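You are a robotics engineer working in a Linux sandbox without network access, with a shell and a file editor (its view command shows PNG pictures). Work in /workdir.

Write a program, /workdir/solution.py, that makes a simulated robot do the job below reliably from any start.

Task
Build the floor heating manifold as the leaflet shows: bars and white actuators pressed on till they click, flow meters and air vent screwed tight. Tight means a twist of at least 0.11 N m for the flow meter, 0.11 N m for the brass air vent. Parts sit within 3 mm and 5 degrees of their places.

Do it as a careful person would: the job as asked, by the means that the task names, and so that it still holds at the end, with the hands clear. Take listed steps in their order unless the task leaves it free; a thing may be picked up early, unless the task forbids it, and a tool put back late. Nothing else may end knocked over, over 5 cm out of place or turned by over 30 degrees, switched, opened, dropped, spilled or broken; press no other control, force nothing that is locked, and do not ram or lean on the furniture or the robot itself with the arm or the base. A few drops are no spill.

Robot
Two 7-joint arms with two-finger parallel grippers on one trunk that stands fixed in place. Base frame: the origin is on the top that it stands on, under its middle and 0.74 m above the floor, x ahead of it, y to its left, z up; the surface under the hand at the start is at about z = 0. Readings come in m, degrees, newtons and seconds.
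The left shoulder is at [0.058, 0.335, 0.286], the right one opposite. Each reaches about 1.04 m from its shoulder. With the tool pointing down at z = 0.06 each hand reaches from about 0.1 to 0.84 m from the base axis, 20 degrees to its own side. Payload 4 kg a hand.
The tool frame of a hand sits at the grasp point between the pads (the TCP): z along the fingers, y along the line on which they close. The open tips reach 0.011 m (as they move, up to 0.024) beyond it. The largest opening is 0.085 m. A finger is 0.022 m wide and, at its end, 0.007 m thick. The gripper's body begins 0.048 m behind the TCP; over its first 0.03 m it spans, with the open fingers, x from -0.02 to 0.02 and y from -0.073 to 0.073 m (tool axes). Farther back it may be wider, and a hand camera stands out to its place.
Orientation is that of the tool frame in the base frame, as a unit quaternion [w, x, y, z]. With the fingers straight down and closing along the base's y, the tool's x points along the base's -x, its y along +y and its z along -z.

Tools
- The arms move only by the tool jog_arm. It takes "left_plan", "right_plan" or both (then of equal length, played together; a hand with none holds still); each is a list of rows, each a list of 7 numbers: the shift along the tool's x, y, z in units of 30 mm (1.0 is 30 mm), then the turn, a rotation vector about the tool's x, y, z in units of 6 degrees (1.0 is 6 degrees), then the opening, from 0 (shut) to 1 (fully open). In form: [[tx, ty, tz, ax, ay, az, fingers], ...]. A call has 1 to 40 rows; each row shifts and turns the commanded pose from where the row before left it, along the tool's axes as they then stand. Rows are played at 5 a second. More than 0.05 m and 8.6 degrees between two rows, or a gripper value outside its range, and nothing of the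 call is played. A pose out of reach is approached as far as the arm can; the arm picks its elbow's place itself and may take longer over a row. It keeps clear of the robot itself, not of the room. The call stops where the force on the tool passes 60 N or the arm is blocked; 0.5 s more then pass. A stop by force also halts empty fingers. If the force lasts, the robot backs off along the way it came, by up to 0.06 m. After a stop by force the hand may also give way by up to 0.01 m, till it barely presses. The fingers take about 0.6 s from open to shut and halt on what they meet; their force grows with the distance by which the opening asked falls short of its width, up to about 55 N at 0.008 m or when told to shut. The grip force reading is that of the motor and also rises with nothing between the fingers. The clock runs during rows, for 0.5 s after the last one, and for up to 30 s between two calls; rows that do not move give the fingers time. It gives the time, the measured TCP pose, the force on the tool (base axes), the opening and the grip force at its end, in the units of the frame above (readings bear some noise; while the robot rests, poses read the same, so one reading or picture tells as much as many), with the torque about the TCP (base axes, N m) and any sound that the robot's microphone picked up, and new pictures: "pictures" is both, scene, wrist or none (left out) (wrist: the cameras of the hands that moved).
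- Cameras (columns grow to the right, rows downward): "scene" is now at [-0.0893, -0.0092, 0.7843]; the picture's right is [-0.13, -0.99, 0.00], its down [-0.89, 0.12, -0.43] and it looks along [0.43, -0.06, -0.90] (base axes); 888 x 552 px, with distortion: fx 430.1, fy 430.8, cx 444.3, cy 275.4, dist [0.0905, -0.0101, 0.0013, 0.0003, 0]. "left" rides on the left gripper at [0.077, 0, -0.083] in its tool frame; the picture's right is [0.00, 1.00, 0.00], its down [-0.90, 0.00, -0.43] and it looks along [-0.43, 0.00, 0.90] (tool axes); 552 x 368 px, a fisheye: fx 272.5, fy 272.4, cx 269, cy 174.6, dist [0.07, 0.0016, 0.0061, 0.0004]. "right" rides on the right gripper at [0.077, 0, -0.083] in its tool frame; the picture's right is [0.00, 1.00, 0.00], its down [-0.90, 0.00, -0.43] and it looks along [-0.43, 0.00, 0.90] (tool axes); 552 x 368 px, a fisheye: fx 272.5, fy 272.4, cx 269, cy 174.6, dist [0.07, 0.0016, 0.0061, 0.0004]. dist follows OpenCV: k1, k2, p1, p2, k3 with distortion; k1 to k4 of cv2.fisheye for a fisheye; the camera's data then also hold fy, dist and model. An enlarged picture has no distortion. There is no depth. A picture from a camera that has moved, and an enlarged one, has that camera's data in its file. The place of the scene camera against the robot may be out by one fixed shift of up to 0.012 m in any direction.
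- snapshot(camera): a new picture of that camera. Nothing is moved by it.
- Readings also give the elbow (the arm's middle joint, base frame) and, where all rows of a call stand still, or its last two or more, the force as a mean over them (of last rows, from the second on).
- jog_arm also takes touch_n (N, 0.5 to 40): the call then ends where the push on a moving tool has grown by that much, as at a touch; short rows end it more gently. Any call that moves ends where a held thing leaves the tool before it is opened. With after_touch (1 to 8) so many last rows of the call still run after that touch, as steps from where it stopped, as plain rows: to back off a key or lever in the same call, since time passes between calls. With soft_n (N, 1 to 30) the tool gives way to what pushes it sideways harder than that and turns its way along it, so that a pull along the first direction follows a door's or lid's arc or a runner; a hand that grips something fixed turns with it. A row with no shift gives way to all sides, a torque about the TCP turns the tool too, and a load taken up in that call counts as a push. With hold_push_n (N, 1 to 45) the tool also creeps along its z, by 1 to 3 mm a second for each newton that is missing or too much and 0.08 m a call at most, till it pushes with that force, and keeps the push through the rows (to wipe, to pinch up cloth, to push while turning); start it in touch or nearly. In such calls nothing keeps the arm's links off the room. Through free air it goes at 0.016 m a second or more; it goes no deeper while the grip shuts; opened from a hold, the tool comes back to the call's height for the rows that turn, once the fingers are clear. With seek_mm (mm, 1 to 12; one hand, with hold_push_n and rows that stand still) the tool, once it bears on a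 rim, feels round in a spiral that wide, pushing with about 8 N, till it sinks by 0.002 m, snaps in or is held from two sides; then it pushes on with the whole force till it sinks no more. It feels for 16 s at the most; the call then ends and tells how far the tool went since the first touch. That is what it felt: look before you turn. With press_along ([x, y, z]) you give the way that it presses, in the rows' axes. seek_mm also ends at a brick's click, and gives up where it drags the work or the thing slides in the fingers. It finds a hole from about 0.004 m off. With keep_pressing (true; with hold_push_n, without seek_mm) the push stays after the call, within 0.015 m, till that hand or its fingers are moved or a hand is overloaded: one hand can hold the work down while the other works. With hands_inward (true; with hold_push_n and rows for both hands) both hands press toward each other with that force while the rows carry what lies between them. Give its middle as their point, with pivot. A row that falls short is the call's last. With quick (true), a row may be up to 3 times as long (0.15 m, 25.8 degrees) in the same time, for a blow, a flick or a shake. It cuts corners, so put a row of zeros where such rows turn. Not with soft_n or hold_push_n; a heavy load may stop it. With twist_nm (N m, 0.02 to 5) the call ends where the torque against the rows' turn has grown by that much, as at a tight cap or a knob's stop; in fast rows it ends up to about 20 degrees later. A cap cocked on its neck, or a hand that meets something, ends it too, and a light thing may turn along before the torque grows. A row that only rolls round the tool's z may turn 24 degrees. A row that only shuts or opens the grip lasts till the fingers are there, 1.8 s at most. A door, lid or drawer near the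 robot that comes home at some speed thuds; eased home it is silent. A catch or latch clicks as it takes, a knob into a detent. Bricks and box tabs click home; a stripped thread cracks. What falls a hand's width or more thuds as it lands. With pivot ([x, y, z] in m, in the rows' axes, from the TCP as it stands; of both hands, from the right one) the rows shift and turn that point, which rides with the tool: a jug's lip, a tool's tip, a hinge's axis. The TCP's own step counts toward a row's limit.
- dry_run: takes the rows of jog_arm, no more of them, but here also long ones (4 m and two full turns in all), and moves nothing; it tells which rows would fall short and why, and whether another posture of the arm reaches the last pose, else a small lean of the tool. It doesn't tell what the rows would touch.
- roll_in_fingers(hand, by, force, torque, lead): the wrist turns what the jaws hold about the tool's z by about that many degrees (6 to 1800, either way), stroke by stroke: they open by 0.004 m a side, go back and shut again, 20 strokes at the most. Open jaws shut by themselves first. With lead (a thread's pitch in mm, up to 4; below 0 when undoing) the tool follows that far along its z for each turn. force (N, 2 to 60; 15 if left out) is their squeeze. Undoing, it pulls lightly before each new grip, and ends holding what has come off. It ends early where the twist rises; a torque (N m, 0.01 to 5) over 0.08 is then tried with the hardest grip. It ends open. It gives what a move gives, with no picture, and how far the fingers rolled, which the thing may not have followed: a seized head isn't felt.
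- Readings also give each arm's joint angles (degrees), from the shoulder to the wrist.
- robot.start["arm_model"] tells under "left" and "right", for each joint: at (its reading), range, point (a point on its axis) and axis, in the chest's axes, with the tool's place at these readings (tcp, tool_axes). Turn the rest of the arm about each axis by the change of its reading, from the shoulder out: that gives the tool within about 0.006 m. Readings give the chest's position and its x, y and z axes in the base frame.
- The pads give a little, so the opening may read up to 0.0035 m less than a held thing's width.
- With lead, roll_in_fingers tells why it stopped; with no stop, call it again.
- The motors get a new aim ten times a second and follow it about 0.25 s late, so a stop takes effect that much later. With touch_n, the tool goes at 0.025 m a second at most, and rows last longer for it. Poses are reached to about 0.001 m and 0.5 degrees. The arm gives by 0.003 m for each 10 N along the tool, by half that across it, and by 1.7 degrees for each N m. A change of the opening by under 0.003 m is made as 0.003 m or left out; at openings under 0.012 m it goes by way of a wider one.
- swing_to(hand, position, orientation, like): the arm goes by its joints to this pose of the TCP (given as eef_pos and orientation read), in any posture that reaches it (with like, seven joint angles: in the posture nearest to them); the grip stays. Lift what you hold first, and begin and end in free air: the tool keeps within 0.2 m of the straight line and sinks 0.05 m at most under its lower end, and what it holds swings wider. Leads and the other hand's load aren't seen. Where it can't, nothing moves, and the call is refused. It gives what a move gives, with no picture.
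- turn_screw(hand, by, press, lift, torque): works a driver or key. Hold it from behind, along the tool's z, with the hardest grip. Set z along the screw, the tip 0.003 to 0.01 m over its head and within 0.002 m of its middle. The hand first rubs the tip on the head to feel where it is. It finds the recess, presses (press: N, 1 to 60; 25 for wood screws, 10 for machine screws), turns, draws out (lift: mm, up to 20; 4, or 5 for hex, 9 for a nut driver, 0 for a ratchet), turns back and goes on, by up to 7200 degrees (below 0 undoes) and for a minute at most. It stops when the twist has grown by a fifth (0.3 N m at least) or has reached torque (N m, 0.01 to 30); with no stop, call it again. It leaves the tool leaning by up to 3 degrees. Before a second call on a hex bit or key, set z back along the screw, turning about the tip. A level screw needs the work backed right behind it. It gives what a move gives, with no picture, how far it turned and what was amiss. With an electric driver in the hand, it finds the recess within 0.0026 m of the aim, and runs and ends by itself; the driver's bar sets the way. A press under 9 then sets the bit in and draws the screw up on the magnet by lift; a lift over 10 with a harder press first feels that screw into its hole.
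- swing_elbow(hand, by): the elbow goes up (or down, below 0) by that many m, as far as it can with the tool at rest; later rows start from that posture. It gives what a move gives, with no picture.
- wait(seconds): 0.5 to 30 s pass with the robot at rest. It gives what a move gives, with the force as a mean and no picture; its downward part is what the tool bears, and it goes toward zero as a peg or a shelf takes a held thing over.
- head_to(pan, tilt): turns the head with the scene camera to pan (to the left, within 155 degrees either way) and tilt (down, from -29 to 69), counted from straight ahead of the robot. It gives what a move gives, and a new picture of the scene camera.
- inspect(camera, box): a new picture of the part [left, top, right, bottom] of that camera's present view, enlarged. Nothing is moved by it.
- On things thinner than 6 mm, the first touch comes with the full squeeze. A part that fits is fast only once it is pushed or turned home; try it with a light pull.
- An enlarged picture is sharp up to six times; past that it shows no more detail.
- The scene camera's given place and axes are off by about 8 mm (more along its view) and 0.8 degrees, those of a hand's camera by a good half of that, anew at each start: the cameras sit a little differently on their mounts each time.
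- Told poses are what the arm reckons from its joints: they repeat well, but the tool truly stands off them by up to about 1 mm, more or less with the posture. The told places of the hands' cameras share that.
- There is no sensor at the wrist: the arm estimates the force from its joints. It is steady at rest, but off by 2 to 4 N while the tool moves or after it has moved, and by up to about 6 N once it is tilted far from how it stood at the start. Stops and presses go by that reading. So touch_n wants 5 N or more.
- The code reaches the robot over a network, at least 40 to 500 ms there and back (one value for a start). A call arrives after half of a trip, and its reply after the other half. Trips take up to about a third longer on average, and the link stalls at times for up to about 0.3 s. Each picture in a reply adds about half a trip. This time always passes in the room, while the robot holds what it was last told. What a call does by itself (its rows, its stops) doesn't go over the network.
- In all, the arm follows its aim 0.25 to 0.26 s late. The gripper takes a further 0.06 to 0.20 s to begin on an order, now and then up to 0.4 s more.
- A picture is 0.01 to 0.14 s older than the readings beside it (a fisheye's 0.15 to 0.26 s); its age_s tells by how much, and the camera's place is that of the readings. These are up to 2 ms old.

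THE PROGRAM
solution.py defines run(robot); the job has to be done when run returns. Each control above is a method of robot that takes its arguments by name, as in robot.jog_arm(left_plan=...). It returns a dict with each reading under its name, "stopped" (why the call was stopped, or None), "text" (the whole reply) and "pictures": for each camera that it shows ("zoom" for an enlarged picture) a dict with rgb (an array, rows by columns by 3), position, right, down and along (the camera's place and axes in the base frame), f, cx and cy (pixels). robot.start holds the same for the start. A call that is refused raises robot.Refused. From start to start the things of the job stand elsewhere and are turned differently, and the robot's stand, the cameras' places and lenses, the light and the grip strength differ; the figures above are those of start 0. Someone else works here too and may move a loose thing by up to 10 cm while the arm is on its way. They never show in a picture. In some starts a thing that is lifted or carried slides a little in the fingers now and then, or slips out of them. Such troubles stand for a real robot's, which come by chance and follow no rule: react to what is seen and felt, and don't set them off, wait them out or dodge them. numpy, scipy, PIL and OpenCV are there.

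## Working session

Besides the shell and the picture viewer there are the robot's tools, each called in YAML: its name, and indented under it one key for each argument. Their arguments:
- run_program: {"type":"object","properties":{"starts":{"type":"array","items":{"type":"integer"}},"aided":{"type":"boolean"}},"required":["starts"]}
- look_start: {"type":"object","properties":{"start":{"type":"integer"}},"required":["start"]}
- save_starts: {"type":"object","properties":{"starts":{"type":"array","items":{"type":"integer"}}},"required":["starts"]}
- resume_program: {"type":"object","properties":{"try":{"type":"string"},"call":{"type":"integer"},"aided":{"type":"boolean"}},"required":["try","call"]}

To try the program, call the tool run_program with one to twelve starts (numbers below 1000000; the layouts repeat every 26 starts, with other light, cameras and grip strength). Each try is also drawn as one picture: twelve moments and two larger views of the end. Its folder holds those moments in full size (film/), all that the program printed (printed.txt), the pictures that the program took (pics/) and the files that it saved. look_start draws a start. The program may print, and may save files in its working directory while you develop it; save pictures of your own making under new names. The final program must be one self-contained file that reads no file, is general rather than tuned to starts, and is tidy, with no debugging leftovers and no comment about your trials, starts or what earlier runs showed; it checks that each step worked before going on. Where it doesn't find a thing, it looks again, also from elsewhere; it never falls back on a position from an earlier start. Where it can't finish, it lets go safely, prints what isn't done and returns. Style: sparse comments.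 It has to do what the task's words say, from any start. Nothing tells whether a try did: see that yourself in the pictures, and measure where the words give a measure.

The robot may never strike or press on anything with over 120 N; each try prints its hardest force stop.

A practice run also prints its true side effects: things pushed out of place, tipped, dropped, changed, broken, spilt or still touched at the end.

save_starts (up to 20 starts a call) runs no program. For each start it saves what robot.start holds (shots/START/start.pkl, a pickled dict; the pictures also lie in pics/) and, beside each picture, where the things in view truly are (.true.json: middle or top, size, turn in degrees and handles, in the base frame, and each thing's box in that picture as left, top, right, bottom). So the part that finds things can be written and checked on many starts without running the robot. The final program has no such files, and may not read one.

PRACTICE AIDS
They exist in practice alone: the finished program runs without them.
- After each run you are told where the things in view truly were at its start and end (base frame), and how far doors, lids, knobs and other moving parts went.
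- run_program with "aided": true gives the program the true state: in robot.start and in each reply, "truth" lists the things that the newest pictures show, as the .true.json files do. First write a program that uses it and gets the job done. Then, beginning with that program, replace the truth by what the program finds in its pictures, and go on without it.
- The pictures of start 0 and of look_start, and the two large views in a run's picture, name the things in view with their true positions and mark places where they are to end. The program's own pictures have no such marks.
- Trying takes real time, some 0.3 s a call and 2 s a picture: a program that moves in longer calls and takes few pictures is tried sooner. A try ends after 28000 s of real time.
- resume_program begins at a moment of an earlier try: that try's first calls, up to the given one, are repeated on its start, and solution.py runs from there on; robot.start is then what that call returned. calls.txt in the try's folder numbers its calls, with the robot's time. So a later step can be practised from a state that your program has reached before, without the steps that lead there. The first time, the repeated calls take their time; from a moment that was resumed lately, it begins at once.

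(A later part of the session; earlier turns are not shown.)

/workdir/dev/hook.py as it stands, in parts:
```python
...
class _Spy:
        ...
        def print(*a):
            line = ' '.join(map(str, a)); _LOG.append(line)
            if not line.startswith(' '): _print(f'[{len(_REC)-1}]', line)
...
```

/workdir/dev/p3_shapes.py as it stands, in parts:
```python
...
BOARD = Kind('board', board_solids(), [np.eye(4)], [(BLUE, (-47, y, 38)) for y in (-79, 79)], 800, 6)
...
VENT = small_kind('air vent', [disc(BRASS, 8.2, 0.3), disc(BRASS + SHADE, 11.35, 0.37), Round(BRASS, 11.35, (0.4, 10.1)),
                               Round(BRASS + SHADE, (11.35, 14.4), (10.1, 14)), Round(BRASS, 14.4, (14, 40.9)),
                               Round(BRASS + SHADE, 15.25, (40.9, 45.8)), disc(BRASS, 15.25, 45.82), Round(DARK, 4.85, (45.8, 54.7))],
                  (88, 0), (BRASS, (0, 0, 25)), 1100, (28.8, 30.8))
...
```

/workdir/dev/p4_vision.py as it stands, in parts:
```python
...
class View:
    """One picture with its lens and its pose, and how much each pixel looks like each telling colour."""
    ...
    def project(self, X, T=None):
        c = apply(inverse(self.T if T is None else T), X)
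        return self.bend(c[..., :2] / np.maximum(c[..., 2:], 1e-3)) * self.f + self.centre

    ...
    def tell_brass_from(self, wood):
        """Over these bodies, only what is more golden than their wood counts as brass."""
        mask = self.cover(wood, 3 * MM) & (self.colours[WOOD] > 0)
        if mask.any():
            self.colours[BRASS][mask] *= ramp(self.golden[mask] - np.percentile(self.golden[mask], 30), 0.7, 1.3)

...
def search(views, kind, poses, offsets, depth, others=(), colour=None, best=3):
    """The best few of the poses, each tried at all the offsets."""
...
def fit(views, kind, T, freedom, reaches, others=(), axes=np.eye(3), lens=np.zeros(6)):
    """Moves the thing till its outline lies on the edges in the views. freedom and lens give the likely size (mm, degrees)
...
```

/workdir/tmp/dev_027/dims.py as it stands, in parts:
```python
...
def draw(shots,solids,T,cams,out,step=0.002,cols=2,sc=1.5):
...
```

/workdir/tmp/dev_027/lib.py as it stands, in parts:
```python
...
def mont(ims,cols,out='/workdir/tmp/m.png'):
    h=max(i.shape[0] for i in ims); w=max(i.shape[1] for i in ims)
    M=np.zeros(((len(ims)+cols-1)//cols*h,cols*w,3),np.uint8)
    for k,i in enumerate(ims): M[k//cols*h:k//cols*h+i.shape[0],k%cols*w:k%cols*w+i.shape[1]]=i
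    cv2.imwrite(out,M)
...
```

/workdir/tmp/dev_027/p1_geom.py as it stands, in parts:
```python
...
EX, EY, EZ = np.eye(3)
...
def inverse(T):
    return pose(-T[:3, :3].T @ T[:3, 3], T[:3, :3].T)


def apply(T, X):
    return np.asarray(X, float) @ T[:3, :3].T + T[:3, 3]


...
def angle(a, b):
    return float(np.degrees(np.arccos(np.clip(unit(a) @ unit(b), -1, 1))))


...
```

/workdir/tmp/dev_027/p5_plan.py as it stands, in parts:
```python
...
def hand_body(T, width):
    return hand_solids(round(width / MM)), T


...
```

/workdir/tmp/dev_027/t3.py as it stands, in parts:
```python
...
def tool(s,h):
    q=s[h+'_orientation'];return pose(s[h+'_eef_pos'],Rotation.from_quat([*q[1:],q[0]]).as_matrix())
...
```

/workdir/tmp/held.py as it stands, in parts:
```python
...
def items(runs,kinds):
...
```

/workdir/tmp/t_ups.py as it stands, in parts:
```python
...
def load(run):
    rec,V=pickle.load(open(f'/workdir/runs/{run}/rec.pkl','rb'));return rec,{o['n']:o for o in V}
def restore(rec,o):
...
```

```bash
cd /workdir; cat dev/hook.py; cat dev/replay.py | head -70; ls runs | sed 's/_start.*//' | uniq -c | tail -22 | tr '\n' ' '
```

```text
# ---- dev hook
import pickle, time, traceback, os, sys
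np.set_printoptions(suppress=True, precision=1, linewidth=220)
_NAMES = {'red manifold bar': RED_BAR, 'blue manifold bar': BLUE_BAR, 'flow meter': METER, 'valve actuator': ACTUATOR, 'brass air vent': VENT}
_REC, _TRUTH, _JOB = [], [[]], []
def _pack(r):
    r = dict(r)
    if r.get('pictures'):
        r['pictures'] = {c: {**p, 'rgb': cv2.imencode('.png', np.asarray(p['rgb']), [cv2.IMWRITE_PNG_COMPRESSION, 1])[1]} for c, p in r['pictures'].items()}
    return r
class _Spy:
    def __init__(s, robot):
        s.robot, s.start, s.Refused = robot, robot.start, robot.Refused
        _REC.append(('start', {}, _pack(robot.start)))
    def __getattr__(s, name):
        def f(**k):
            try: r = getattr(s.robot, name)(**k)
            except s.Refused as e:
                _REC.append((name, k, str(e))); print(f'      [{len(_REC)-1}] refused', name, str(e)[:100]); raise
            _REC.append((name, k, _pack(r)))
            if r.get('pictures') and 'truth' in r: _TRUTH[0] = r['truth']
            odd = [l[:170] for l in r.get('text', '').split('\n') if l.startswith(('stopped', 'heard', 'fingers rolled')) or 'leant' in l or 'out of reach' in l or 'left the' in l]
            if odd: print(f'      [{len(_REC)-1}]', name, *odd)
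            return r
        return f
def _err(kind, T):
    m = apply(T, kind.middle if kind.spins else [-.005, 0, .001])
    c = [t for t in _TRUTH[0] if _NAMES.get(t['name']) is kind]
    if not c: return ''
    t = min(c, key=lambda t: np.linalg.norm(t['centre'] - m))
    return f"err {(m - t['centre']) * 1000} tilt {angle(T[:3, 2], EZ):.1f}/{t['tilt']}"
def _wrap(cls, name, after):
    f = getattr(cls, name)
    def g(self, *a, **k):
        t = time.process_time()
        try: r = f(self, *a, **k)
        except Trouble as e:
            print(f'  [{len(_REC)-1}] {name} FAILED {e}'); raise
        text = after(self, r, *a, **k)
        if text is not None: print(f"  [{len(_REC)-1}] {self.link.state.get('time_s', 0):.0f}s cpu {time.process_time()-t:.1f} {name} {text}")
        return r
    setattr(cls, name, g)
def _held(h): return f'{h.side} w {h.width*1000:.1f} p {h.held[:3,3]*1000} axis {np.degrees(h.held[:3,2] if h.kind.spins else h.held[:3,0])}' if h.kind else 'empty'
_wrap(Bench, 'observe', lambda s, r, v: ''.join(f"\n        {t.kind.name} {t.score:.2f} {'close' if t.close else ''} {t.middle*1000} {_err(t.kind, t.T)}" for t in s.loose if v.pixel(np.array([.3,0,0])) > 1.5*MM and v.eye[2] > .7 or np.linalg.norm(t.middle[:2] - v.at_height(np.array(v.shape[::-1])/2, 0)[:2]) < .15))
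_wrap(Bench, 'locate', lambda s, r, v, k, *a: f'{k.name} {r[:3,3]*1000} score {rate(v, k, r)[0]:.2f} edge {s.edge}')
_wrap(Bench, 'calibrate', lambda s, r, h, d: f'{h.side} {h.correction[:3,3]*1000} {np.degrees(rotvec(h.correction))*10}/10 board {s.board[:3,3]*1000} {np.degrees(rotvec(s.board))[2]:.2f}')
_wrap(Bench, 'set_up', lambda s, r: f'scene {s.scene_correction[:3,3]*1000} {np.degrees(rotvec(s.scene_correction))}')
_wrap(Bench, 'travel', lambda s, r, h, w: f'{h.side} {h.T[:3,3]*1000} z {h.T[:3,2]*10} q {h.q.round()} cost {w[0][0]:.2f} n {len(w)}' if os.path.exists('/workdir/dev/verbose') else None)
_wrap(Job, 'approach', lambda s, r, h, t, g, v: f'{t.kind.name} {_err(t.kind, t.T)} F {h.reading("wrist_force")}')
_wrap(Job, 'grip', lambda s, r, *a: _held(r))
_wrap(Job, 'check_held', lambda s, r, h, more=(): f'{_held(h)} score {rate(r, h.kind, h.T @ h.held)[0]:.2f} {_err(h.kind, h.T @ h.held)}')
_wrap(Job, 'hand_over', lambda s, r, h: r and f'{_held(r)} at {r.T[:3,3]*1000}')
_wrap(Job, 'put_down', lambda s, r, h: f'{h.T[:3,3]*1000}')
_wrap(Job, 'refit_board', lambda s, r, *a: f'{(r[:3,3]-s.board[:3,3])*1000}')
_wrap(Job, 'set_on', lambda s, r, h, seat: f'{h.side} over seat {((h.T @ h.held)[:3,3]-r[:3,3])*1000} F {h.reading("wrist_force")} q {h.q.round()}')
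_wrap(Job, 'press', lambda s, r, h: f'{r} z {(h.T @ h.held if h.kind else h.T)[2,3]*1000:.1f} F {h.reading("wrist_force")}')
_wrap(Job, 'start_thread', lambda s, r, h, t: f'{(h.T[:3,3]-t[:3,3])*1000} q {h.q.round()}')
_wrap(Job, 'tighten', lambda s, r, h, k: f'{h.T[:3,3]*1000} q {h.q.round()}')
_wrap(Job, 'on_seat', lambda s, r, kind, seat: 'NONE' if r is None else f'score {r.score:.2f} lift {(r.T - s.board @ seat)[2,3]*1000:.1f} {_err(kind, r.T)}')
_wrap(Job, 'build', lambda s, r: f'======== {s.fitted[-1][0].name} DONE rolled {s.rolled}')
_OUT, _view = [], Bench.view
def _noted(s, hand=None, target=None, radius=0):
    v = _view(s, hand, target, radius); r = _REC[-1][2]
    _OUT.append(dict(n=len(_REC)-1, by=sys._getframe(1).f_code.co_name, side=hand and hand.side, pic=list(r['pictures'].values())[0], T=v.T.copy(), truth=r.get('truth'), board=s.board, leaflet=s.leaflet, fitted=len(s.fitted), pan=s.link.state['head pan, tilt'][0],
       hands={h.side: dict(T=h.T, q=h.q, width=h.width, kind=h.kind and h.kind.name, held=h.held, mount=h.mount, correction=h.correction) for h in s.hands}))
    return v
Bench.view = _noted
_run, _print, _LOG = run, print, []
def run(robot):
    global print
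    t = time.time()
    if type(robot).__name__ != 'Replay':
        def print(*a):
            line = ' '.join(map(str, a)); _LOG.append(line)
            if not line.startswith(' '): _print(f'[{len(_REC)-1}]', line)
    try: _run(_Spy(robot))
    except Exception:
        print(traceback.format_exc())
    finally:
        print(f'calls {len(_REC)-1} cpu {time.process_time():.0f} wall {time.time()-t:.0f}')
        if type(robot).__name__ != 'Replay':
            open('log.txt', 'w').write('\n'.join(_LOG)); pickle.dump((_REC, _OUT), open('rec.pkl', 'wb'))
_wrap(Bench, 'examine', lambda s, r, kind, p, *a: f'{kind.name} at {p*1000} ' + ('NONE' if r is None else f'score {r.score:.2f} {(r.middle - s.board[:3,3])*1000} {_err(kind, r.T)}'))
_wrap(Job, 'shove', lambda s, r, t, b: f'{t.kind.name} to {t.middle*1000}')
_travel0, _STUCK = Bench.travel, []
def _travel1(s, hand, ways):
    try: return _travel0(s, hand, ways)
    except Trouble as e:
        if 'no way' in str(e):
            m = s.mover(hand)
            print('   STUCK from', sys._getframe(1).f_code.co_name, hand.side, 'ways', len(ways), 'q', hand.q.round(), 'gap', m.arm_gap(np.array([hand.q]))*1000, m.tool_gap(hand.T[None])*1000)
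            _STUCK.append(dict(n=len(_REC)-1, by=sys._getframe(1).f_code.co_name, side=hand.side, ways=ways, board=s.board, leaflet=s.leaflet, edge=s.edge, fitted=len(s.fitted), loose=[(t.kind.name, t.T) for t in s.loose],
               state={k: v for k, v in s.link.state.items() if k != 'pictures'}, hands={h.side: dict(kind=h.kind and h.kind.name, held=h.held, home=h.home, opening=h.opening) for h in s.hands}))
            if type(s.link.robot.robot).__name__ != 'Replay': pickle.dump((_REC[0][2], _STUCK), open('stuck.pkl', 'wb'))
        raise
Bench.travel = _travel1
_wrap(Bench, 'confirm', lambda s, r, t, h: f'{t.kind.name} {t.score:.2f} at {t.middle*1000} ' + ('NONE' if r is None else f'-> {r.score:.2f}'))
_swing0 = Hand.swing
def _swing1(h, q, tries=2):
    if sys._getframe(1).f_code.co_name == 'creep':
        d = np.abs(q - h.q).max(); g = gap(h.T, h.arm.fk(q))
        if d > 12 or g[0] > .004: print(f'      [{len(_REC)-1}] creep off by {d:.0f} deg {g[0]*1000:.0f} mm {g[1]:.0f} deg q {h.q.round()}')
    return _swing0(h, q, tries)
Hand.swing = _swing1
_wrap(Job, 'lift_out', lambda s, r, h, t: f'{_held(h)} at {h.T[:3,3]*1000} F {h.reading("wrist_force")}')
# usage: exec(open('dev/replay.py').read()); R=Replay('runs/013_start2', upto); run(R)
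import os; os.environ['OPENBLAS_NUM_THREADS']='1'
import sys,pickle,json,time,glob
for _f in 'p1_geom p2_arm p3_shapes p4_vision p5_plan p6_robot p7_job hook'.split(): exec(compile(open(f'/workdir/dev/{_f}.py').read(),f'/workdir/dev/{_f}.py','exec'))
exec('def draw'+open('/workdir/dev/lib.py').read().split('def draw')[1])
class Stop(BaseException): pass
class Refused(Exception): pass
def unpack(r):
    r=dict(r)
    if r.get('pictures'): r['pictures']={c:{**p,'rgb':cv2.imdecode(p['rgb'],1)} for c,p in r['pictures'].items()}
    return r
class Replay:
    Refused=Refused;replay=True
    def __init__(s,run,upto=10**9):
        s.rec=pickle.load(open(glob.glob(f'/workdir/runs/{run}*')[0]+'/rec.pkl','rb'));s.rec=s.rec[0] if isinstance(s.rec,tuple) else s.rec;s.start=unpack(s.rec[0][2]);s.n=0;s.upto=min(upto,len(s.rec)-1)
    def __getattr__(s,name):
        def f(**k):
            s.n+=1
            if s.n>s.upto: raise Stop
            n,a,r=s.rec[s.n]
            if n!=name: print('DIVERGED',s.n,n,name);raise Stop
            if isinstance(r,str): raise Refused(r)
            return unpack(r)
        return f
VIEWS=[]
_vi=View.__init__
def _vinit(s,p,*a,**k): _vi(s,p,*a,**k);s.picture=p['rgb'];s.n=len(_REC)-1;VIEWS.append(s);del VIEWS[:-12]
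View.__init__=_vinit
_ji=Bench.__init__
def _jinit(s,r): _JOB[:]=[s];_ji(s,r)
Bench.__init__=_jinit
def replay(run_,upto=10**9):
    try: run(Replay(run_,upto))
    except Stop: pass
    return _JOB[0]
      1 017      10 018      10 019       6 020       6 021       6 022       2 023      10 024       3 025      12 026      12 029      12 030      12 031       8 032       1 033       1 034       1 035       1 036       1 037      12 038       1 039       1 040 
```

```bash
cd /workdir; cat dev/p4_vision.py | sed -n 1,235p
```

```text
# ---------------------------------------------------------------- pictures

def ramp(x, zero, one):
    return np.clip((x - zero) / (one - zero), 0, 1)


def sample(image, uv):
    flat = uv.reshape(len(uv), -1, 2).astype(np.float32)
    values = cv2.remap(image, flat, None, cv2.INTER_LINEAR, borderMode=cv2.BORDER_REPLICATE)
    return values.reshape(*uv.shape[:-1], *image.shape[2:])


class View:
    """One picture with its lens and its pose, and how much each pixel looks like each telling colour."""

    def __init__(self, picture, correction=np.eye(4), robot=()):
        self.told = pose(picture['position'], frame(picture['along'], picture['down']))
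        self.T = self.told @ correction
        self.f = np.array([picture['f'], picture.get('fy', picture['f'])])
        self.centre = np.array([picture['cx'], picture['cy']])
        self.model, self.dist, self.robot = picture.get('model'), picture.get('dist'), list(robot)
        rgb = cv2.GaussianBlur(np.asarray(picture['rgb'], np.float32), (0, 0), 0.7)
        self.shape = rgb.shape[:2]
        few = rgb[::4, ::4].reshape(-1, 3)
        plain = few[(few.min(1) > 0.7 * few.max(1)) & (few.max(1) > 50)]
        self.rgb = rgb / (np.median(plain, 0) if len(plain) else np.full(3, 128, np.float32))
        self.log = np.log(self.rgb + 0.25)
        hue, saturation, value = cv2.split(cv2.cvtColor(self.rgb, cv2.COLOR_RGB2HSV))
        saturation *= value / (value + 0.04)
        grey = ramp(saturation, 0.25, 0.15)
        light = self.rgb.mean(2)
        small = cv2.resize(np.where((grey > 0.5) & (light > 0.5), light, 1), None, fx=1 / 8, fy=1 / 8, interpolation=cv2.INTER_AREA)
        window = 2 * int(min(self.f[0] / 60, 60)) + 1
        around = cv2.medianBlur(np.clip(small * 100, 0, 255).astype(np.uint8), window)
        light = light / cv2.resize(around.astype(np.float32) / 100, self.shape[::-1])

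        def tint(middle, spread, least):
            return ramp(np.abs((hue - middle + 180) % 360 - 180), spread + 8, spread) * ramp(saturation, least - 0.15, least)

        yellow = tint(42, 14, 0.38)
        self.colours = np.stack([tint(358, 10, 0.5), tint(218, 18, 0.45), yellow, yellow, grey * ramp(light, 1.06, 1.22),
                                 ramp(saturation, 0.45, 0.3) * ramp(light, 0.85, 0.6), 0 * grey])
        self.golden = hue / 4.5 + saturation / 0.17

    @property
    def eye(self):
        return self.T[:3, 3]

    def bend(self, x):
        r2 = (x * x).sum(-1, keepdims=True)
        if self.model == 'fisheye':
            r = np.sqrt(r2) + 1e-12
            t = np.arctan(r)
            return x / r * t * np.polyval([*self.dist[::-1], 1], t * t)
        if self.model:
            k1, k2, p1, p2, k3 = self.dist
            a, b, r2 = x[..., :1], x[..., 1:], np.minimum(r2, 3)
            skew = np.concatenate([2 * p1 * a * b + p2 * (r2 + 2 * a * a), p1 * (r2 + 2 * b * b) + 2 * p2 * a * b], -1)
            return x * np.polyval([k3, k2, k1, 1], r2) + skew
        return x

    def project(self, X, T=None):
        c = apply(inverse(self.T if T is None else T), X)
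        return self.bend(c[..., :2] / np.maximum(c[..., 2:], 1e-3)) * self.f + self.centre

    def rays(self, uv):
        seen = (np.asarray(uv, float) - self.centre) / self.f
        x = seen.copy()
        for _ in range(25 if self.model else 0):
            x += seen - self.bend(x)
        return unit(np.concatenate([x, np.ones_like(x[..., :1])], -1) @ self.T[:3, :3].T)

    def at_height(self, uv, z):
        rays = self.rays(uv)
        return self.eye + rays * (z - self.eye[2]) / np.minimum(rays[..., 2:], -1e-3)

    def shows(self, uv, margin=2):
        return (uv > margin).all(-1) & (uv < np.array(self.shape[::-1]) - margin - 1).all(-1)

    def pixel(self, point):
        """The width of a pixel at that point, in m."""
        return np.linalg.norm(point - self.eye) / self.f[0]

    def normals(self, P, across):
        uv = self.project(P)
        along = unit(self.project(P + 1e-4 * np.cross(across, unit(P - self.eye))) - uv)
        normal = along[:, ::-1] * [1, -1]
        return uv, normal * np.sign(((self.project(P + 1e-4 * across) - uv) * normal).sum(1, keepdims=True))

    def cover(self, bodies, grow):
        mask = np.zeros(self.shape, np.uint8)
        for solids, T in bodies:
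            for solid in solids:
                S = T @ solid.T
                P = solid.skin(max(solid.size / 4, 5 * MM))
                P = apply(S, P + grow * np.sign(P))
                P = P[unit(P - self.eye) @ self.T[:3, 2] > 0.3]
                if len(P) > 2:
                    cv2.fillConvexPoly(mask, cv2.convexHull(np.round(self.project(P)).astype(np.int32)), 1)
        return mask > 0

    def tell_brass_from(self, wood):
        """Over these bodies, only what is more golden than their wood counts as brass."""
        mask = self.cover(wood, 3 * MM) & (self.colours[WOOD] > 0)
        if mask.any():
            self.colours[BRASS][mask] *= ramp(self.golden[mask] - np.percentile(self.golden[mask], 30), 0.7, 1.3)

    def relief(self, hidden):
        """Compact patches that are rich in sharp edges, unlike the bare table and its soft shadows."""
        pixel = self.pixel(self.at_height(np.array(self.shape[::-1]) / 2, 0))
        fine, gaps, thin = (cv2.getStructuringElement(cv2.MORPH_ELLIPSE, (2 * round(max(1, r * MM / pixel)) + 1,) * 2) for r in (1, 11, 9))
        edges = (cv2.morphologyEx(self.log[..., 1], cv2.MORPH_GRADIENT, fine) > 0.06) & ~hidden
        filled = cv2.morphologyEx(edges.astype(np.uint8), cv2.MORPH_CLOSE, gaps) & ~hidden
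        return cv2.morphologyEx(filled, cv2.MORPH_OPEN, thin) > 0

    def contrast(self, uv, normal, sides, depth):
        """For each outline point: how well the colours on its two sides match, and its telling colours."""
        first, second = np.minimum(sides % SHADE, NONE)
        like = np.where(first == WOOD, BRASS, first) == np.where(second == WOOD, BRASS, second)
        H, W = self.shape
        step = (normal * depth).reshape(len(uv), *[1] * (uv.ndim - 2), 2)
        a, b = (np.clip(np.round(uv + s * step), 0, [W - 1, H - 1]).astype(int) for s in (1, -1))
        a, b = (p[..., 1] * W + p[..., 0] for p in (a, b))
        maps = self.colours.reshape(len(self.colours), -1)
        first, second = (c.reshape(len(uv), *[1] * (uv.ndim - 2)) for c in (first, second))
        match = np.stack([maps[first, a] - maps[first, b], maps[second, b] - maps[second, a]])
        return match, np.where(like, NONE, np.stack([first.ravel(), second.ravel()]))

    def slope(self, uv, normal, width):
        step = (normal * width).reshape(len(uv), *[1] * (uv.ndim - 2), 2)
        return np.linalg.norm(sample(self.log, uv + step) - sample(self.log, uv - step), axis=-1)


def judge(view, P, across, sides, shifts, depth):
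    """How well the picture bears out an outline at each of the shifts (pixels), from 0 to 1."""
    uv, normal = view.normals(P, across)
    seen = view.shows(uv + shifts.mean(0)) & (sides[0] % SHADE != sides[1] % SHADE)
    if seen.sum() < 12:
        return np.zeros(len(shifts))
    uv, normal = uv[seen, None] + shifts, normal[seen]
    depth = max(1.0, depth / view.pixel(P.mean(0)))
    match, colours = view.contrast(uv, normal, sides[:, seen], depth)
    edge = view.slope(uv, normal, depth) - 0.5 * view.slope(uv, normal[:, ::-1] * [1, -1], depth)
    score, weight = 6 * ramp(edge, 0.03, 0.2).mean(0), 6
    for colour in range(NONE):
        mine = colours == colour
        if mine.any():
            share = min(np.sqrt(mine.sum()), 5) * (0.5 if colour == DARK else 1)
            score, weight = score + share * match[mine].mean(0), weight + share
    return score / weight * min(1, seen.mean() + 0.3)


def search(views, kind, poses, offsets, depth, others=(), colour=None, best=3):
    """The best few of the poses, each tried at all the offsets."""
    found = []
    for T in poses:
        middle, scores = apply(T, kind.middle), np.zeros(len(offsets))
        for view in views:
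            marks = outline(kind.looks(T), T, view.eye, kind.step * 1.5, others)
            if len(marks[0]) > 12 and (colour is None or (marks[2] % SHADE == colour).any()):
                scores += judge(view, *marks, view.project(middle + offsets) - view.project(middle), depth)
        found.append((scores.max(), pose(offsets[scores.argmax()]) @ T))
    found.sort(key=lambda item: -item[0])
    picks = []
    for score, T in found:
        if len(picks) < best and all(apart(kind, T, other) > 0.3 * kind.size for _, other in picks):
            picks.append((score, T))
    return picks


def apart(kind, A, B):
    """How far the thing's points lie apart at two poses; a round part may spin about its axis."""
    P = np.array([[0, 0, 0], 2 * kind.middle * EZ]) if kind.spins else kind.skin[::9]
    return np.linalg.norm(apply(A, P) - apply(B, P), axis=1).max()


def find_edges(view, kind, T, reach, others):
    P, across, sides = outline(kind.looks(T), T, view.eye, kind.step * 0.6, [*view.robot, *others])
    uv, normal = view.normals(P, across)
    seen = view.shows(uv, 4)
    if not seen.any():
        return P[seen], uv[seen], normal[seen]
    P, uv, normal, sides = P[seen], uv[seen], normal[seen], sides[:, seen]
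    pixel = view.pixel(P.mean(0))
    reach, width = max(reach / pixel, 1.5), max(0.7, reach / pixel / 12)
    offsets = np.linspace(-reach, reach, 2 * int(2 * reach / width) + 1)
    line = uv[:, None] + offsets[:, None] * normal[:, None]
    along = 2 * width * normal[:, None, ::-1] * [1, -1]
    slope = sum(view.slope(line + k * along, normal, width) for k in (-1, 0, 1)) / 3
    match, _ = view.contrast(line, normal, sides, max(1.5, MM / pixel))
    peak = (slope[:, 1:-1] >= slope[:, :-2]) & (slope[:, 1:-1] > slope[:, 2:]) & (slope[:, 1:-1] > 0.025)
    merit = np.sqrt(slope) * np.exp(1.2 * match.sum(0) - (offsets / reach) ** 2)
    rows, k = np.arange(len(P)), (merit[:, 1:-1] * peak).argmax(1) + 1
    a, b, c = (slope[rows, k + i] for i in (-1, 0, 1))
    offset = offsets[k] + (offsets[1] - offsets[0]) * (c - a) / np.maximum(2 * (2 * b - a - c), 1e-9)
    good = peak.any(1)
    return P[good], (uv + offset[:, None] * normal)[good], normal[good]


def fit(views, kind, T, freedom, reaches, others=(), axes=np.eye(3), lens=np.zeros(6)):
    """Moves the thing till its outline lies on the edges in the views. freedom and lens give the likely size (mm, degrees)
    of the corrections to its pose and to the camera's. The views' poses are corrected in place."""
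    spread = np.concatenate([freedom, lens]) * np.tile(np.repeat([MM, np.radians(1)], 3), 2)
    free = np.flatnonzero(spread)
    centre, cameras, x = pose(apply(T, kind.middle), axes), [view.T for view in views], np.zeros(12)

    def placed(x):
        return centre @ twist(x[:6]) @ inverse(centre) @ T

    for reach in reaches:
        rows, weights, limits = [], [], []
        for view, camera in zip(views, cameras):
            P, uv, normal = find_edges(view, kind, placed(x), reach * MM, others)
            if len(P) < 6:
                continue
            own, pixel = apply(inverse(placed(x)), P), view.pixel(P.mean(0))
            nudged = [x, *(x + 0.01 * spread * np.eye(12)[free])]
            misses = np.array([((view.project(apply(placed(y), own), camera @ twist(y[6:])) - uv) * normal).sum(1) for y in nudged])
            noise = max(0.25 * MM / pixel, 0.4)
            rows.append(np.vstack([misses[0], (misses[1:] - misses[0]) / 0.01]).T / noise)
            weights.append(np.full(len(P), min(1, 40 / len(P))))
            limits.append(np.full(len(P), max(1, reach * MM / pixel / noise / 4)))
        if not rows:
            break
        rows, weights, limits = np.vstack(rows), np.concatenate(weights), np.concatenate(limits)
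        miss, J, step = rows[:, 0], rows[:, 1:], np.zeros(len(free))
        for _ in range(6):
            w = weights / (limits ** 2 + (miss + J @ step) ** 2)
            step = -np.linalg.solve(J.T @ (w[:, None] * J) + np.eye(len(free)), J.T @ (w * miss) + x[free] / spread[free])
        x[free] += step * spread[free]
        for view, camera in zip(views, cameras):
            view.T = camera @ twist(x[6:])
    return placed(x)
```

```bash
cd /workdir; export OPENBLAS_NUM_THREADS=1; cat > tmp/t_seat.py <<'E'
import re,glob,sys,numpy as np
np.set_printoptions(suppress=True,precision=1,linewidth=200)
rows=[]
for run in sys.argv[1:]:
  for f in sorted(glob.glob(f'/workdir/runs/{run}_*/log.txt')):
    L=open(f).read().split('\n');ch=[]
    for i,l in enumerate(L):
        if ' check_held ' in l: ch.append(l)
        if ' start_thread ' in l:
            out=[]
            for c in ch[-2:]:
                m=re.search(r'w ([\d.]+) p \[(.*?)\] axis \[(.*?)\] score ([\d.]+)',c)
                p=np.array(m[2].split(),float);a=np.array(m[3].split(),float);out.append((float(m[1]),p,a,float(m[4])))
            e=re.search(r'err \[(.*?)\]',ch[-1])
            rows.append((f.split('/')[-2],l.split()[0],out,e and np.array(e[1].split(),float)))
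for name,sel in (('meter',lambda w:w<27),('vent',lambda w:w>=27)):
    R=[r for r in rows if sel(r[2][-1][0])]
    P=np.array([r[2][-1][1] for r in R]);A=np.array([r[2][-1][2] for r in R]);S=np.array([r[2][-1][3] for r in R])
    print(name,len(R),'px',np.percentile(P[:,0],[0,5,25,50,75,95,100]),'py',np.percentile(P[:,1],[0,5,50,95,100]),'ax',np.percentile(A[:,0],[0,5,25,50,75,95,100]),'score',np.percentile(S*100,[0,5,50,95]))
    for r in R:
        if abs(r[2][-1][1][0])>1.5 or abs(r[2][-1][2][0])>2 or (r[3] is not None and np.linalg.norm(r[3][:2])>1.5): print('  ',r[0],r[1],*[f'p {o[1]} a {o[2][:2]} s {o[3]}' for o in r[2]],r[3])
E
python3 tmp/t_seat.py 024 026 029 030 032
```

```text
meter 133 px [-3.  -1.6 -0.9 -0.3  0.1  1.3 13. ] py [-0.7 -0.3  0.   0.4  0.6] ax [-20.7  -1.8  -0.4  -0.2   0.1   0.5   4.6] score [56.  61.  70.  77.4]
   026_start1010 [186] p [-1.5 -0.1 55.8] a [ 0.8 -0.1] s 0.64 p [-1.7 -0.  56.3] a [ 0.5 -0.1] s 0.64 [-0.3 -0.4  0.3]
   026_start1010 [231] p [-1.5 -0.6 53.3] a [ 0.1 -0.2] s 0.65 p [-1.6 -0.7 53.7] a [-0.3 -0.2] s 0.65 [-0.6  0.2  0.2]
   026_start1011 [192] p [ 2.6 -0.3 54.2] a [-1.4 -0.2] s 0.66 p [ 2.3 -0.4 55. ] a [-1.6  0.1] s 0.7 [-0.2  0.5  0.8]
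   026_start1014 [187] p [-0.8  0.4 53.1] a [0.2 0.2] s 0.73 p [-0.9  0.4 53.4] a [-0.   0.3] s 0.7 [ 1.2 -1.  -0.8]
   026_start1015 [364] p [ 2.3  0.2 54.4] a [-1.8 -0.1] s 0.79 p [ 2.   0.1 55.1] a [-2.3 -0.2] s 0.73 [ 0.1 -0.1  0.7]
   026_start1018 [162] p [-0.6 -0.2 52.7] a [0.1 0.3] s 0.75 p [-0.2  0.  52.2] a [ 0.  -0.4] s 0.75 [-0.7  1.9 -0.4]
   026_start1019 [307] p [-3.3  0.3 59. ] a [ 3.9 -0.5] s 0.64 p [-3.   0.5 58.2] a [ 4.6 -0.4] s 0.62 [-0.4 -0.5 -5.4]
   029_start5006 [326] p [ 3.1  0.1 57. ] a [-4.5 -0.2] s 0.64 p [ 3.3  0.1 56.9] a [-4.6 -0.4] s 0.64 [-2.5 -0.2 -1.2]
   029_start5008 [241] p [-0.7  0.4 53.7] a [2.7 0.1] s 0.7 p [-0.8  0.4 53.4] a [3.1 0. ] s 0.67 [-0.4 -0.2  0. ]
   029_start5008 [291] p [-1.8  0.2 53.9] a [1.2 0.1] s 0.67 p [-1.9  0.4 54.2] a [0.9 0. ] s 0.6 [ 0.2 -1.4 -0.6]
   029_start5012 [280] p [ 1.5 -0.3 50.8] a [-4.9  0.2] s 0.79 p [ 1.7 -0.2 51.2] a [-5.9  0.2] s 0.84 [-0.3  0.6 -0.4]
   029_start5020 [169] p [-0.6 -0.9 53. ] a [-0.6 -0. ] s 0.76 p [-0.7 -0.7 53.4] a [-1.  -0.2] s 0.75 [-1.9 -0.8  0.4]
   029_start5020 [215] p [-0.2  0.1 52.9] a [-0.7  0.1] s 0.74 p [-0.3  0.  52.7] a [-0.3  0.2] s 0.68 [-2.2 -0.9 -0.5]
   029_start5028 [192] p [ 0.5  0.3 54.1] a [-0.4 -0.2] s 0.72 p [ 0.4  0.2 54.3] a [-0.5 -0.1] s 0.72 [-1.2 -1.2 -0.7]
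   030_start1025 [231] p [ 3.1  0.1 55.5] a [-2.7  0.1] s 0.8 p [ 3.  -0.1 55.7] a [-2.8  0.1] s 0.8 None
   030_start1026 [231] p [13.   0.4 53.5] a [-20.6  -0.4] s 0.82 p [13.   0.3 53.6] a [-20.7  -0.4] s 0.9 None
   030_start1031 [238] p [-1.9  0.5 53.5] a [0.5 0.1] s 0.74 p [-1.8  0.6 53.7] a [0.2 0. ] s 0.72 None
   032_start1010 [226] p [-2.3 -0.2 54. ] a [ 0.4 -0.1] s 0.68 p [-2.4 -0.2 54.3] a [ 0.1 -0. ] s 0.61 [-1.4  0.3 -0. ]
   032_start1022 [278] p [-0.5  0.2 52.8] a [-0.3 -0.1] s 0.69 p [-0.7  0.2 52.8] a [-0.  -0.1] s 0.67 [-1.4 -1.5 -1.1]
   032_start1034 [276] p [-1.4  0.  56.2] a [-1.3 -0.1] s 0.66 p [-1.4 -0.1 56.8] a [-2.1  0.1] s 0.67 [ 0.   0.3 -0.5]
   032_start1038 [244] p [ 3.5  0.3 53.4] a [-2.4  0.1] s 0.68 p [ 3.5  0.2 53.9] a [-3.1  0.1] s 0.7 [ 1.8 -0.3 -0.9]
   032_start1038 [299] p [-1.5  0.3 53.6] a [0.6 0.2] s 0.57 p [-1.6  0.1 53.9] a [0.4 0.4] s 0.59 [ 0.7 -1.2 -0.5]
   032_start1043 [262] p [-1.3 -0.3 53.8] a [-0.1  0.1] s 0.67 p [-1.6 -0.3 54.1] a [-0.4  0.2] s 0.62 [-0.1  0.7 -0.4]
vent 43 px [-2.4 -1.6 -1.1 -0.6 -0.   1.8  4. ] py [-1.5 -1.   0.   1.   1.1] ax [-7.4 -4.3 -2.5 -1.3  0.2  0.7  2.4] score [55.  57.4 73.  83.9]
   026_start1012 [392] p [-0.2  0.7 55.9] a [-2.9 -0.6] s 0.83 p [-0.3  0.8 55.9] a [-2.9 -0.8] s 0.83 [ 1.8 -2.6 -2. ]
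   026_start1013 [334] p [-0.7  0.  55.3] a [-2. -0.] s 0.79 p [-1.2  0.  55.9] a [-2. -0.] s 0.72 [-1.5  0.4 -2.5]
   026_start1014 [343] p [ 0.8  1.  52.6] a [-0.1 -0.8] s 0.83 p [ 0.8  1.1 52.6] a [-0.1 -0.9] s 0.78 [ 1.5 -0.3  0.3]
   026_start1017 [345] p [-1.2 -0.7 55.5] a [-1.7  0.8] s 0.64 p [-1.6 -1.  56. ] a [-1.6  1.3] s 0.61 [-0.8 -2.6 -2.4]
   029_start5003 [336] p [-0.9  1.1 53.3] a [-2.5 -1.1] s 0.78 p [-1.   1.1 53.5] a [-2.6 -1.2] s 0.73 [-1.2 -0.3 -1.2]
   029_start5006 [373] p [-1.2  0.6 55.5] a [-1.5 -0.9] s 0.77 p [-1.3  0.7 55.5] a [-1.4 -0.9] s 0.77 [-1.8  2.  -1.6]
   029_start5008 [367] p [ 2.9  0.9 54.5] a [-5.7 -0.8] s 0.77 p [ 2.8  1.  54.6] a [-5.6 -0.9] s 0.7 [-2.2 -1.6 -2.4]
   029_start5009 [329] p [-0.2 -0.5 54.5] a [-1.4  0.7] s 0.67 p [-0.3 -0.8 54.8] a [-1.5  1.1] s 0.61 [-0.6 -1.6 -2.4]
   029_start5012 [323] p [-2.   0.3 52.1] a [2.4 0.1] s 0.86 p [-2.1  0.3 52.1] a [2.4 0.2] s 0.78 [1.9 0.5 0.1]
   029_start5023 [379] p [ 4.1  0.4 53.4] a [-7.4 -0.1] s 0.74 p [ 4.   0.4 53.5] a [-7.4 -0.1] s 0.69 [-1.1  0.1 -1.6]
   029_start5035 [343] p [-0.7 -0.1 54. ] a [-2.   0.2] s 0.76 p [-1.1 -0.1 54.3] a [-1.8  0.2] s 0.71 [-1.7  0.2 -2.2]
   030_start1022 [396] p [ 0.2 -0.  55.4] a [-2.3  0. ] s 0.67 p [-0.  -0.1 55.7] a [-2.3  0.1] s 0.65 None
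   030_start1024 [462] p [-0.7 -1.  54.4] a [-2.2  1.3] s 0.72 p [-0.7 -1.2 54.6] a [-2.4  1.5] s 0.73 None
   030_start1026 [356] p [-0.3 -0.2 54.4] a [-2.5  0.6] s 0.69 p [-0.6 -0.4 54.8] a [-2.5  0.8] s 0.66 None
   030_start1029 [351] p [-1.  -0.2 55.4] a [-2.   0.2] s 0.73 p [-1.1 -0.4 55.9] a [-2.3  0.3] s 0.66 None
   030_start1030 [365] p [ 0.2 -0.2 56.1] a [-2.9  0.1] s 0.84 p [-0.1 -0.2 56.7] a [-3.   0.1] s 0.82 None
   030_start1031 [334] p [ 0.7 -0.5 57.5] a [-2.9  0.5] s 0.56 p [ 0.4 -0.5 57.8] a [-2.9  0.5] s 0.56 None
   030_start1032 [327] p [ 1.4 -0.3 54.9] a [-2.7  0.6] s 0.84 p [ 1.2 -0.3 55.2] a [-2.8  0.7] s 0.85 None
   032_start1010 [380] p [ 1.1  0.4 54.7] a [-2.8 -0.1] s 0.91 p [ 1.   0.4 54.8] a [-2.9 -0.1] s 0.83 [ 0.4  1.2 -0.4]
   032_start1022 [385] p [ 2.1  0.3 53.6] a [-4.4 -0.3] s 0.75 p [ 1.9  0.2 53.9] a [-4.4 -0.3] s 0.65 [-2.1 -1.3 -2. ]
   032_start1030 [426] p [-1.8  0.1 56.5] a [-1.3 -0. ] s 0.88 p [-2.4  0.1 57.3] a [-1.3 -0. ] s 0.84 [ 0.8 -1.8 -1.7]
   032_start1037 [394] p [-0.3 -0.2 54. ] a [-2.1  0.1] s 0.7 p [-0.7 -0.3 54.7] a [-2.3  0.1] s 0.63 [-2.4 -1.  -1.8]
   032_start1038 [342] p [-1.2  0.1 55.9] a [0.1 0.1] s 0.85 p [-1.2  0.1 56.5] a [-0.3  0.1] s 0.81 [ 0.5 -1.6 -2.9]
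   032_start1041 [344] p [-0.5 -0.3 54.4] a [-2.   0.2] s 0.78 p [-0.7 -0.3 54.8] a [-2.1  0.3] s 0.74 [-0.8 -1.  -1. ]
   032_start1043 [388] p [-0.5 -0.2 55.7] a [-2.7  0. ] s 0.6 p [-0.7 -0.4 56.2] a [-2.8  0.1] s 0.55 [-1.6 -1.  -2.3]
```

```bash
cd /workdir; sed -n 1,236p dev/p3_shapes.py | grep -n "VENT\|METER\|ACTUATOR\|^class\|^def \|SHADE" ; grep -n "^VENT" -B14 -A10 dev/p3_shapes.py; grep -n "def outline" -A26 dev/p3_shapes.py; grep -n "def draw" -A16 dev/lib.py; cat tmp/t_ups.py | head -40
```

```text
6:SHADE = 16  # added to a colour for a face that differs from its neighbour by its light alone
10:class Box:
43:class Round:
93:def disc(colour, radius, z):
97:def skin(solids, step):
101:def moved(solids, T):
108:def cast(bodies, eye, rays):
123:def outline(solids, T, eye, step, others=()):
143:class Kind:
160:def board_solids():
173:def bar_kind(name, colour, tops):
183:def small_kind(name, solids, tilts, spot, area, widths):
193:METER = small_kind('flow meter', [disc(HOLE, 8.2, 0.35), Round(BRASS, 11.85, (0.4, 10)), Round(RED, 12.25, (10, 23.7)),
196:VENT = small_kind('air vent', [disc(BRASS, 8.2, 0.3), disc(BRASS + SHADE, 11.35, 0.37), Round(BRASS, 11.35, (0.4, 10.1)),
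197:                               Round(BRASS + SHADE, (11.35, 14.4), (10.1, 14)), Round(BRASS, 14.4, (14, 40.9)),
198:                               Round(BRASS + SHADE, 15.25, (40.9, 45.8)), disc(BRASS, 15.25, 45.82), Round(DARK, 4.85, (45.8, 54.7))],
200:ACTUATOR = small_kind('actuator', [disc(DARK, 12.3, 0.3), disc(DARK + SHADE, 18, 0.37), Round(DARK, 18, (0.4, 12.6)),
202:                                   Round(WHITE + SHADE, (20, 16.1), (44.1, 48.1)), Round(BLUE, 10, (48.1, 52)), disc(BLUE + SHADE, 10, 52.02)],
204:ACTUATOR.upturned = [disc(HOLE, 12.3, 0.3), disc(GREY, 18, 0.37), Round(DARK, 18, (0.4, 12.6)), Round(WHITE, (18, 20), (12.6, 14.6)),
206:PARTS = (RED_BAR, BLUE_BAR, METER, VENT, ACTUATOR)
209:def tips(width):
215:def hand_solids(width_mm):
229:def limb(a, b, radius):
233:def mast_solids(pan):
182-
183-def small_kind(name, solids, tilts, spot, area, widths):
184-    return Kind(name, solids, [turned(EY, tilt) for tilt in tilts], [spot], area, 2.5, widths, spins=True)
185-
186-
187-LEAN = turned(EY, 28)
188-BOARD = Kind('board', board_solids(), [np.eye(4)], [(BLUE, (-47, y, 38)) for y in (-79, 79)], 800, 6)
189-LEAFLET = Kind('leaflet', [Box(WHITE, (0, 2), (-210, 210), (3, 300), LEAN), Box(WOOD, (-0.2, 0), (-195, -56), (22, 112), LEAN)],
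190-               [np.eye(4)], [(WOOD, apply(LEAN, [0, y, 67])) for y in (-170, -125, -80)], 2800, 10)
191-RED_BAR = bar_kind('red bar', RED, [Round(BRASS, 7.6 if x < 100 else 8, (15, 22.4), (x, 0, 0)) for x in (-50, 0, 50, 102)])
192-BLUE_BAR = bar_kind('blue bar', BLUE, [Round(GREY, 12, (15, 23), (x, 0, 0)) for x in (-50, 0, 50)])
193-METER = small_kind('flow meter', [disc(HOLE, 8.2, 0.35), Round(BRASS, 11.85, (0.4, 10)), Round(RED, 12.25, (10, 23.7)),
194-                                  Round(GLASS, 7.95, (23.7, 56.5)), Round(GLASS, (7.95, 6.5), (56.5, 57.9))],
195-                   (97.5, 0), (RED, (0, 0, 17)), 350, (25, 16))
196:VENT = small_kind('air vent', [disc(BRASS, 8.2, 0.3), disc(BRASS + SHADE, 11.35, 0.37), Round(BRASS, 11.35, (0.4, 10.1)),
197-                               Round(BRASS + SHADE, (11.35, 14.4), (10.1, 14)), Round(BRASS, 14.4, (14, 40.9)),
198-                               Round(BRASS + SHADE, 15.25, (40.9, 45.8)), disc(BRASS, 15.25, 45.82), Round(DARK, 4.85, (45.8, 54.7))],
199-                  (88, 0), (BRASS, (0, 0, 25)), 1100, (28.8, 30.8))
200-ACTUATOR = small_kind('actuator', [disc(DARK, 12.3, 0.3), disc(DARK + SHADE, 18, 0.37), Round(DARK, 18, (0.4, 12.6)),
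201-                                   Round(GREY, (18, 20), (12.6, 14.6)), Round(WHITE, 20, (14.6, 44.1)),
202-                                   Round(WHITE + SHADE, (20, 16.1), (44.1, 48.1)), Round(BLUE, 10, (48.1, 52)), disc(BLUE + SHADE, 10, 52.02)],
203-                      (90, 0, 146, 180), (WHITE, (0, 0, 30)), 1200, (40, 40))
204-ACTUATOR.upturned = [disc(HOLE, 12.3, 0.3), disc(GREY, 18, 0.37), Round(DARK, 18, (0.4, 12.6)), Round(WHITE, (18, 20), (12.6, 14.6)),
205-                     Round(GLASS, 20, (14.6, 44.1)), Round(GLASS, (20, 16.1), (44.1, 48.1))]
206-PARTS = (RED_BAR, BLUE_BAR, METER, VENT, ACTUATOR)
123:def outline(solids, T, eye, step, others=()):
124-    """Visible points where the colour changes: their places, the directions across, and the colours on both sides."""
125-    points, tangents = [], []
126-    for solid in solids:
127-        S = T @ solid.T
128-        P, D = solid.edges(apply(inverse(S), eye), step)
129-        points.append(apply(S, P))
130-        tangents.append(D @ S[:3, :3].T)
131-    P = np.vstack(points)
132-    across = unit(np.cross(P - eye, np.vstack(tangents)))
133-    rays = unit(P + np.array([0, 0.25, -0.25])[:, None, None] * MM * across - eye).reshape(-1, 3)
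134-    depth, colour = (a.reshape(3, -1) for a in cast([(solids, T)], eye, rays))
135-    reach = np.linalg.norm(P - eye, axis=1)
136-    keep = (depth[0] > reach - 1.2 * MM) & (colour[1] != colour[2]) & (P[:, 2] > 1.5 * MM)
137-    if others:
138-        rays = unit(P + np.array([1.5, -1.5])[:, None, None] * MM * across - eye).reshape(-1, 3)
139-        keep &= cast(others, eye, rays)[0].reshape(2, -1).min(0) > reach
140-    return P[keep], across[keep], colour[1:, keep]
141-
142-
143-class Kind:
144-    """A sort of thing: its solids, the ways it can rest on a flat top, and where its telling colours sit."""
145-
146-    def __init__(self, name, solids, rests, spots, area, step, widths=(0, 0), spins=False):
147-        self.name, self.solids, self.upturned, self.area, self.spins = name, solids, solids, area, spins
148-        self.step, self.width, self.top_width = np.array([step, *widths]) * MM
149-        self.skin = skin(solids, max(self.step, 6 * MM))
5:def draw(view,bodies,rgb,scale=1,col=(0,255,0),im=None,step=.002):
6-    if im is None: im=cv2.resize(np.ascontiguousarray(rgb[:,:,::-1]),None,fx=scale,fy=scale,interpolation=cv2.INTER_CUBIC)
7-    for solids,T in bodies:
8-        P=outline(solids,T,view.eye,step)[0]
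9-        P=P[(P-view.eye)@view.T[:3,2]>0.01]
10-        for p in view.project(P):
11-            if abs(p).max()<5000: cv2.circle(im,tuple(np.round((p+.5)*scale-.5).astype(int)),0,col,-1)
12-    return im
13-def mont(ims,cols,out='/workdir/tmp/m.png'):
14-    h=max(i.shape[0] for i in ims); w=max(i.shape[1] for i in ims)
15-    M=np.zeros(((len(ims)+cols-1)//cols*h,cols*w,3),np.uint8)
16-    for k,i in enumerate(ims): M[k//cols*h:k//cols*h+i.shape[0],k%cols*w:k%cols*w+i.shape[1]]=i
17-    cv2.imwrite(out,M)
18-def classes(v):
19-    c=v.colours;im=np.full((*v.shape,3),110.)
20-    for k,col in ((RED,(0,0,255)),(BLUE,(255,80,0)),(BRASS,(0,220,255)),(WHITE,(255,255,255)),(DARK,(0,0,0))):
21-        im=im*(1-c[k][...,None])+c[k][...,None]*np.array(col)
exec(open('/workdir/dev/replay.py').read())
KINDS={k.name:k for k in PARTS}
def load(run):
    rec,V=pickle.load(open(f'/workdir/runs/{run}/rec.pkl','rb'));return rec,{o['n']:o for o in V}
def restore(rec,o):
    class R: pass
    R.start=unpack(rec[0][2]);R.Refused=Refused
    j=Job(R);j.board,j.leaflet,j.fitted=o['board'],o['leaflet'],STEPS[:o['fitted']]
    for r in rec[1:o['n']+1]:
        if not isinstance(r[2],str): j.link.state.update({k:v for k,v in r[2].items() if k!='pictures'})
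    for h in j.hands: d=o['hands'][h.side];h.correction,h.kind,h.held=d['correction'],KINDS.get(d['kind']),d['held']
    p=dict(o['pic']);p['rgb']=cv2.imdecode(p['rgb'],1);hand=([h for h in j.hands if h.side==o['side']]+[None])[0]
    if hand: hand.picture=lambda *a:dict(p,position=(o['T']@inverse(hand.correction))[:3,3])
    else: j.link.call=lambda *a,**k:{'pictures':{'scene':p}}
    v=_view(j,hand);v.T=o['T'].copy();return j,v
if __name__=='__main__':
    rec,V=load('029_start5006');t=[t for t in V[1293]['truth'] if t['tilt']>170][0];print(t)
    T=pose(t['centre'])@turned(EY,180)@pose(-ACTUATOR.middle);ims=[]
    for n,o in V.items():
        if n<391 or n>1302: continue
        if n>600 and n<1280: continue
        j,v=restore(rec,o);s,sh=rate(v,ACTUATOR,T)
        if sh>.5:
            F=fit([v],ACTUATOR,T,[3,3,0,0,0,0],[5,3,2,1.2]);print(n,o['by'],f'px {v.pixel(T[:3,3])*1000:.2f} lean {angle(v.eye-T[:3,3],EZ):.0f} score {rate(v,ACTUATOR,F)[0]:.2f}',(F-T)[:3,3]*1000)
            u=v.project(np.array(t['centre']));r=int(.05/v.pixel(T[:3,3]));crop=lambda im:cv2.resize(cv2.getRectSubPix(im,(2*r,2*r),tuple(u)),(190,190))
            ims.append(np.vstack([crop(np.ascontiguousarray(v.picture[...,::-1])),crop(classes(v))]))
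    mont(ims,8)
```

```bash
cd /workdir; export OPENBLAS_NUM_THREADS=1; cat > tmp/t_vh.py <<'E'
exec(open('/workdir/tmp/t_ups.py').read().split("if __name__")[0])
S=[]
for f in sorted(glob.glob('/workdir/runs/0[23][2690]_*/rec.pkl')):
    run_=f.split('/')[-2]
    if run_[:3] not in ('026','029','030','032'): continue
    rec,V=load(run_)
    for n,o in V.items():
        if o['by']=='check_held' and o['side']:
            d=o['hands'][o['side']]
            if d['kind'] in ('air vent','flow meter') and d['held'][2,2]<-.85 and d['held'][2,3]>.04:
                j,v=restore(rec,o)
                S.append(dict(run=run_,n=n,kind=d['kind'],pic=o['pic'],T=v.T,told=v.told,robot=v.robot,d=d,truth=o['truth'],board=o['board'],fitted=o['fitted']))
    del rec,V
import copyreg
for s in S: s['robot']=None
pickle.dump(S,open('/workdir/tmp/held_views.pkl','wb'));print(len(S),sum(s['kind']=='air vent' for s in S))
E
timeout 560 python3 tmp/t_vh.py
```

```text
389 95
```

```bash
cd /workdir; export OPENBLAS_NUM_THREADS=1; cat > tmp/t_vh2.py <<'E'
exec(open('/workdir/tmp/t_ups.py').read().split("if __name__")[0])
S=pickle.load(open('/workdir/tmp/held_views.pkl','rb'))
def view_of(s):
    p=dict(s['pic']);p['rgb']=cv2.imdecode(p['rgb'],1);g=hand_body(s['d']['T'],s['d']['width'])
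    v=View(p,robot=[(g[0][:2]+g[0][6:],g[1])]);v.T=s['T'].copy();v.tell_brass_from([(BOARD.solids[:1],s['board'])]);return v
def true_centre(s,kind):
    m=apply(s['d']['T']@s['d']['held'],kind.middle);c=[t for t in s['truth'] or [] if _NAMES.get(t['name']) is kind]
    return c and min(c,key=lambda t:np.linalg.norm(t['centre']-m))
if __name__=='__main__':
    ims=[]
    for s in [s for s in S if s['kind']=='air vent' and s['truth']][int(sys.argv[1])::int(sys.argv[2])][:6]:
        v=view_of(s);t=true_centre(s,VENT);tool=s['d']['T'];T0=tool@s['d']['held']
        T=fit([v],VENT,T0,[1.2,.6,1.2,.4,1.5,.4],[2.5,1.5,1,.8],axes=tool[:3,:3])
        H=inverse(tool)@T;print(s['run'],s['n'],'prior',s['d']['held'][:3,3]*1000,np.degrees(s['d']['held'][:2,2]),'fit',H[:3,3]*1000,np.degrees(H[:2,2]),'mid',apply(H,VENT.middle)*1000,'true mid',apply(inverse(tool),np.array(t['centre']))*1000,t['tilt'],angle(-tool[:3,2],EZ).round(1))
        sc=1100/v.shape[0];im=draw(v,[(VENT.solids,T)],v.picture,sc,step=.0006);u=(v.project(apply(T,VENT.middle))*sc).astype(int)
        ims.append(im[u[1]-190:u[1]+250,u[0]-170:u[0]+170])
    mont(ims,3)
E
python3 tmp/t_vh2.py 1 10
```

```text
Traceback (most recent call last):
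  File "/workdir/tmp/t_vh2.py", line 14, in <module>
    H=inverse(tool)@T;print(s['run'],s['n'],'prior',s['d']['held'][:3,3]*1000,np.degrees(s['d']['held'][:2,2]),'fit',H[:3,3]*1000,np.degrees(H[:2,2]),'mid',apply(H,VENT.middle)*1000,'true mid',apply(inverse(tool),np.array(t['centre']))*1000,t['tilt'],angle(-tool[:3,2],EZ).round(1))
                                                                                                                                                                                                                                                           ^^^^^^^^^^^^^^^^^^^^^^^^^^^
AttributeError: 'float' object has no attribute 'round'
```

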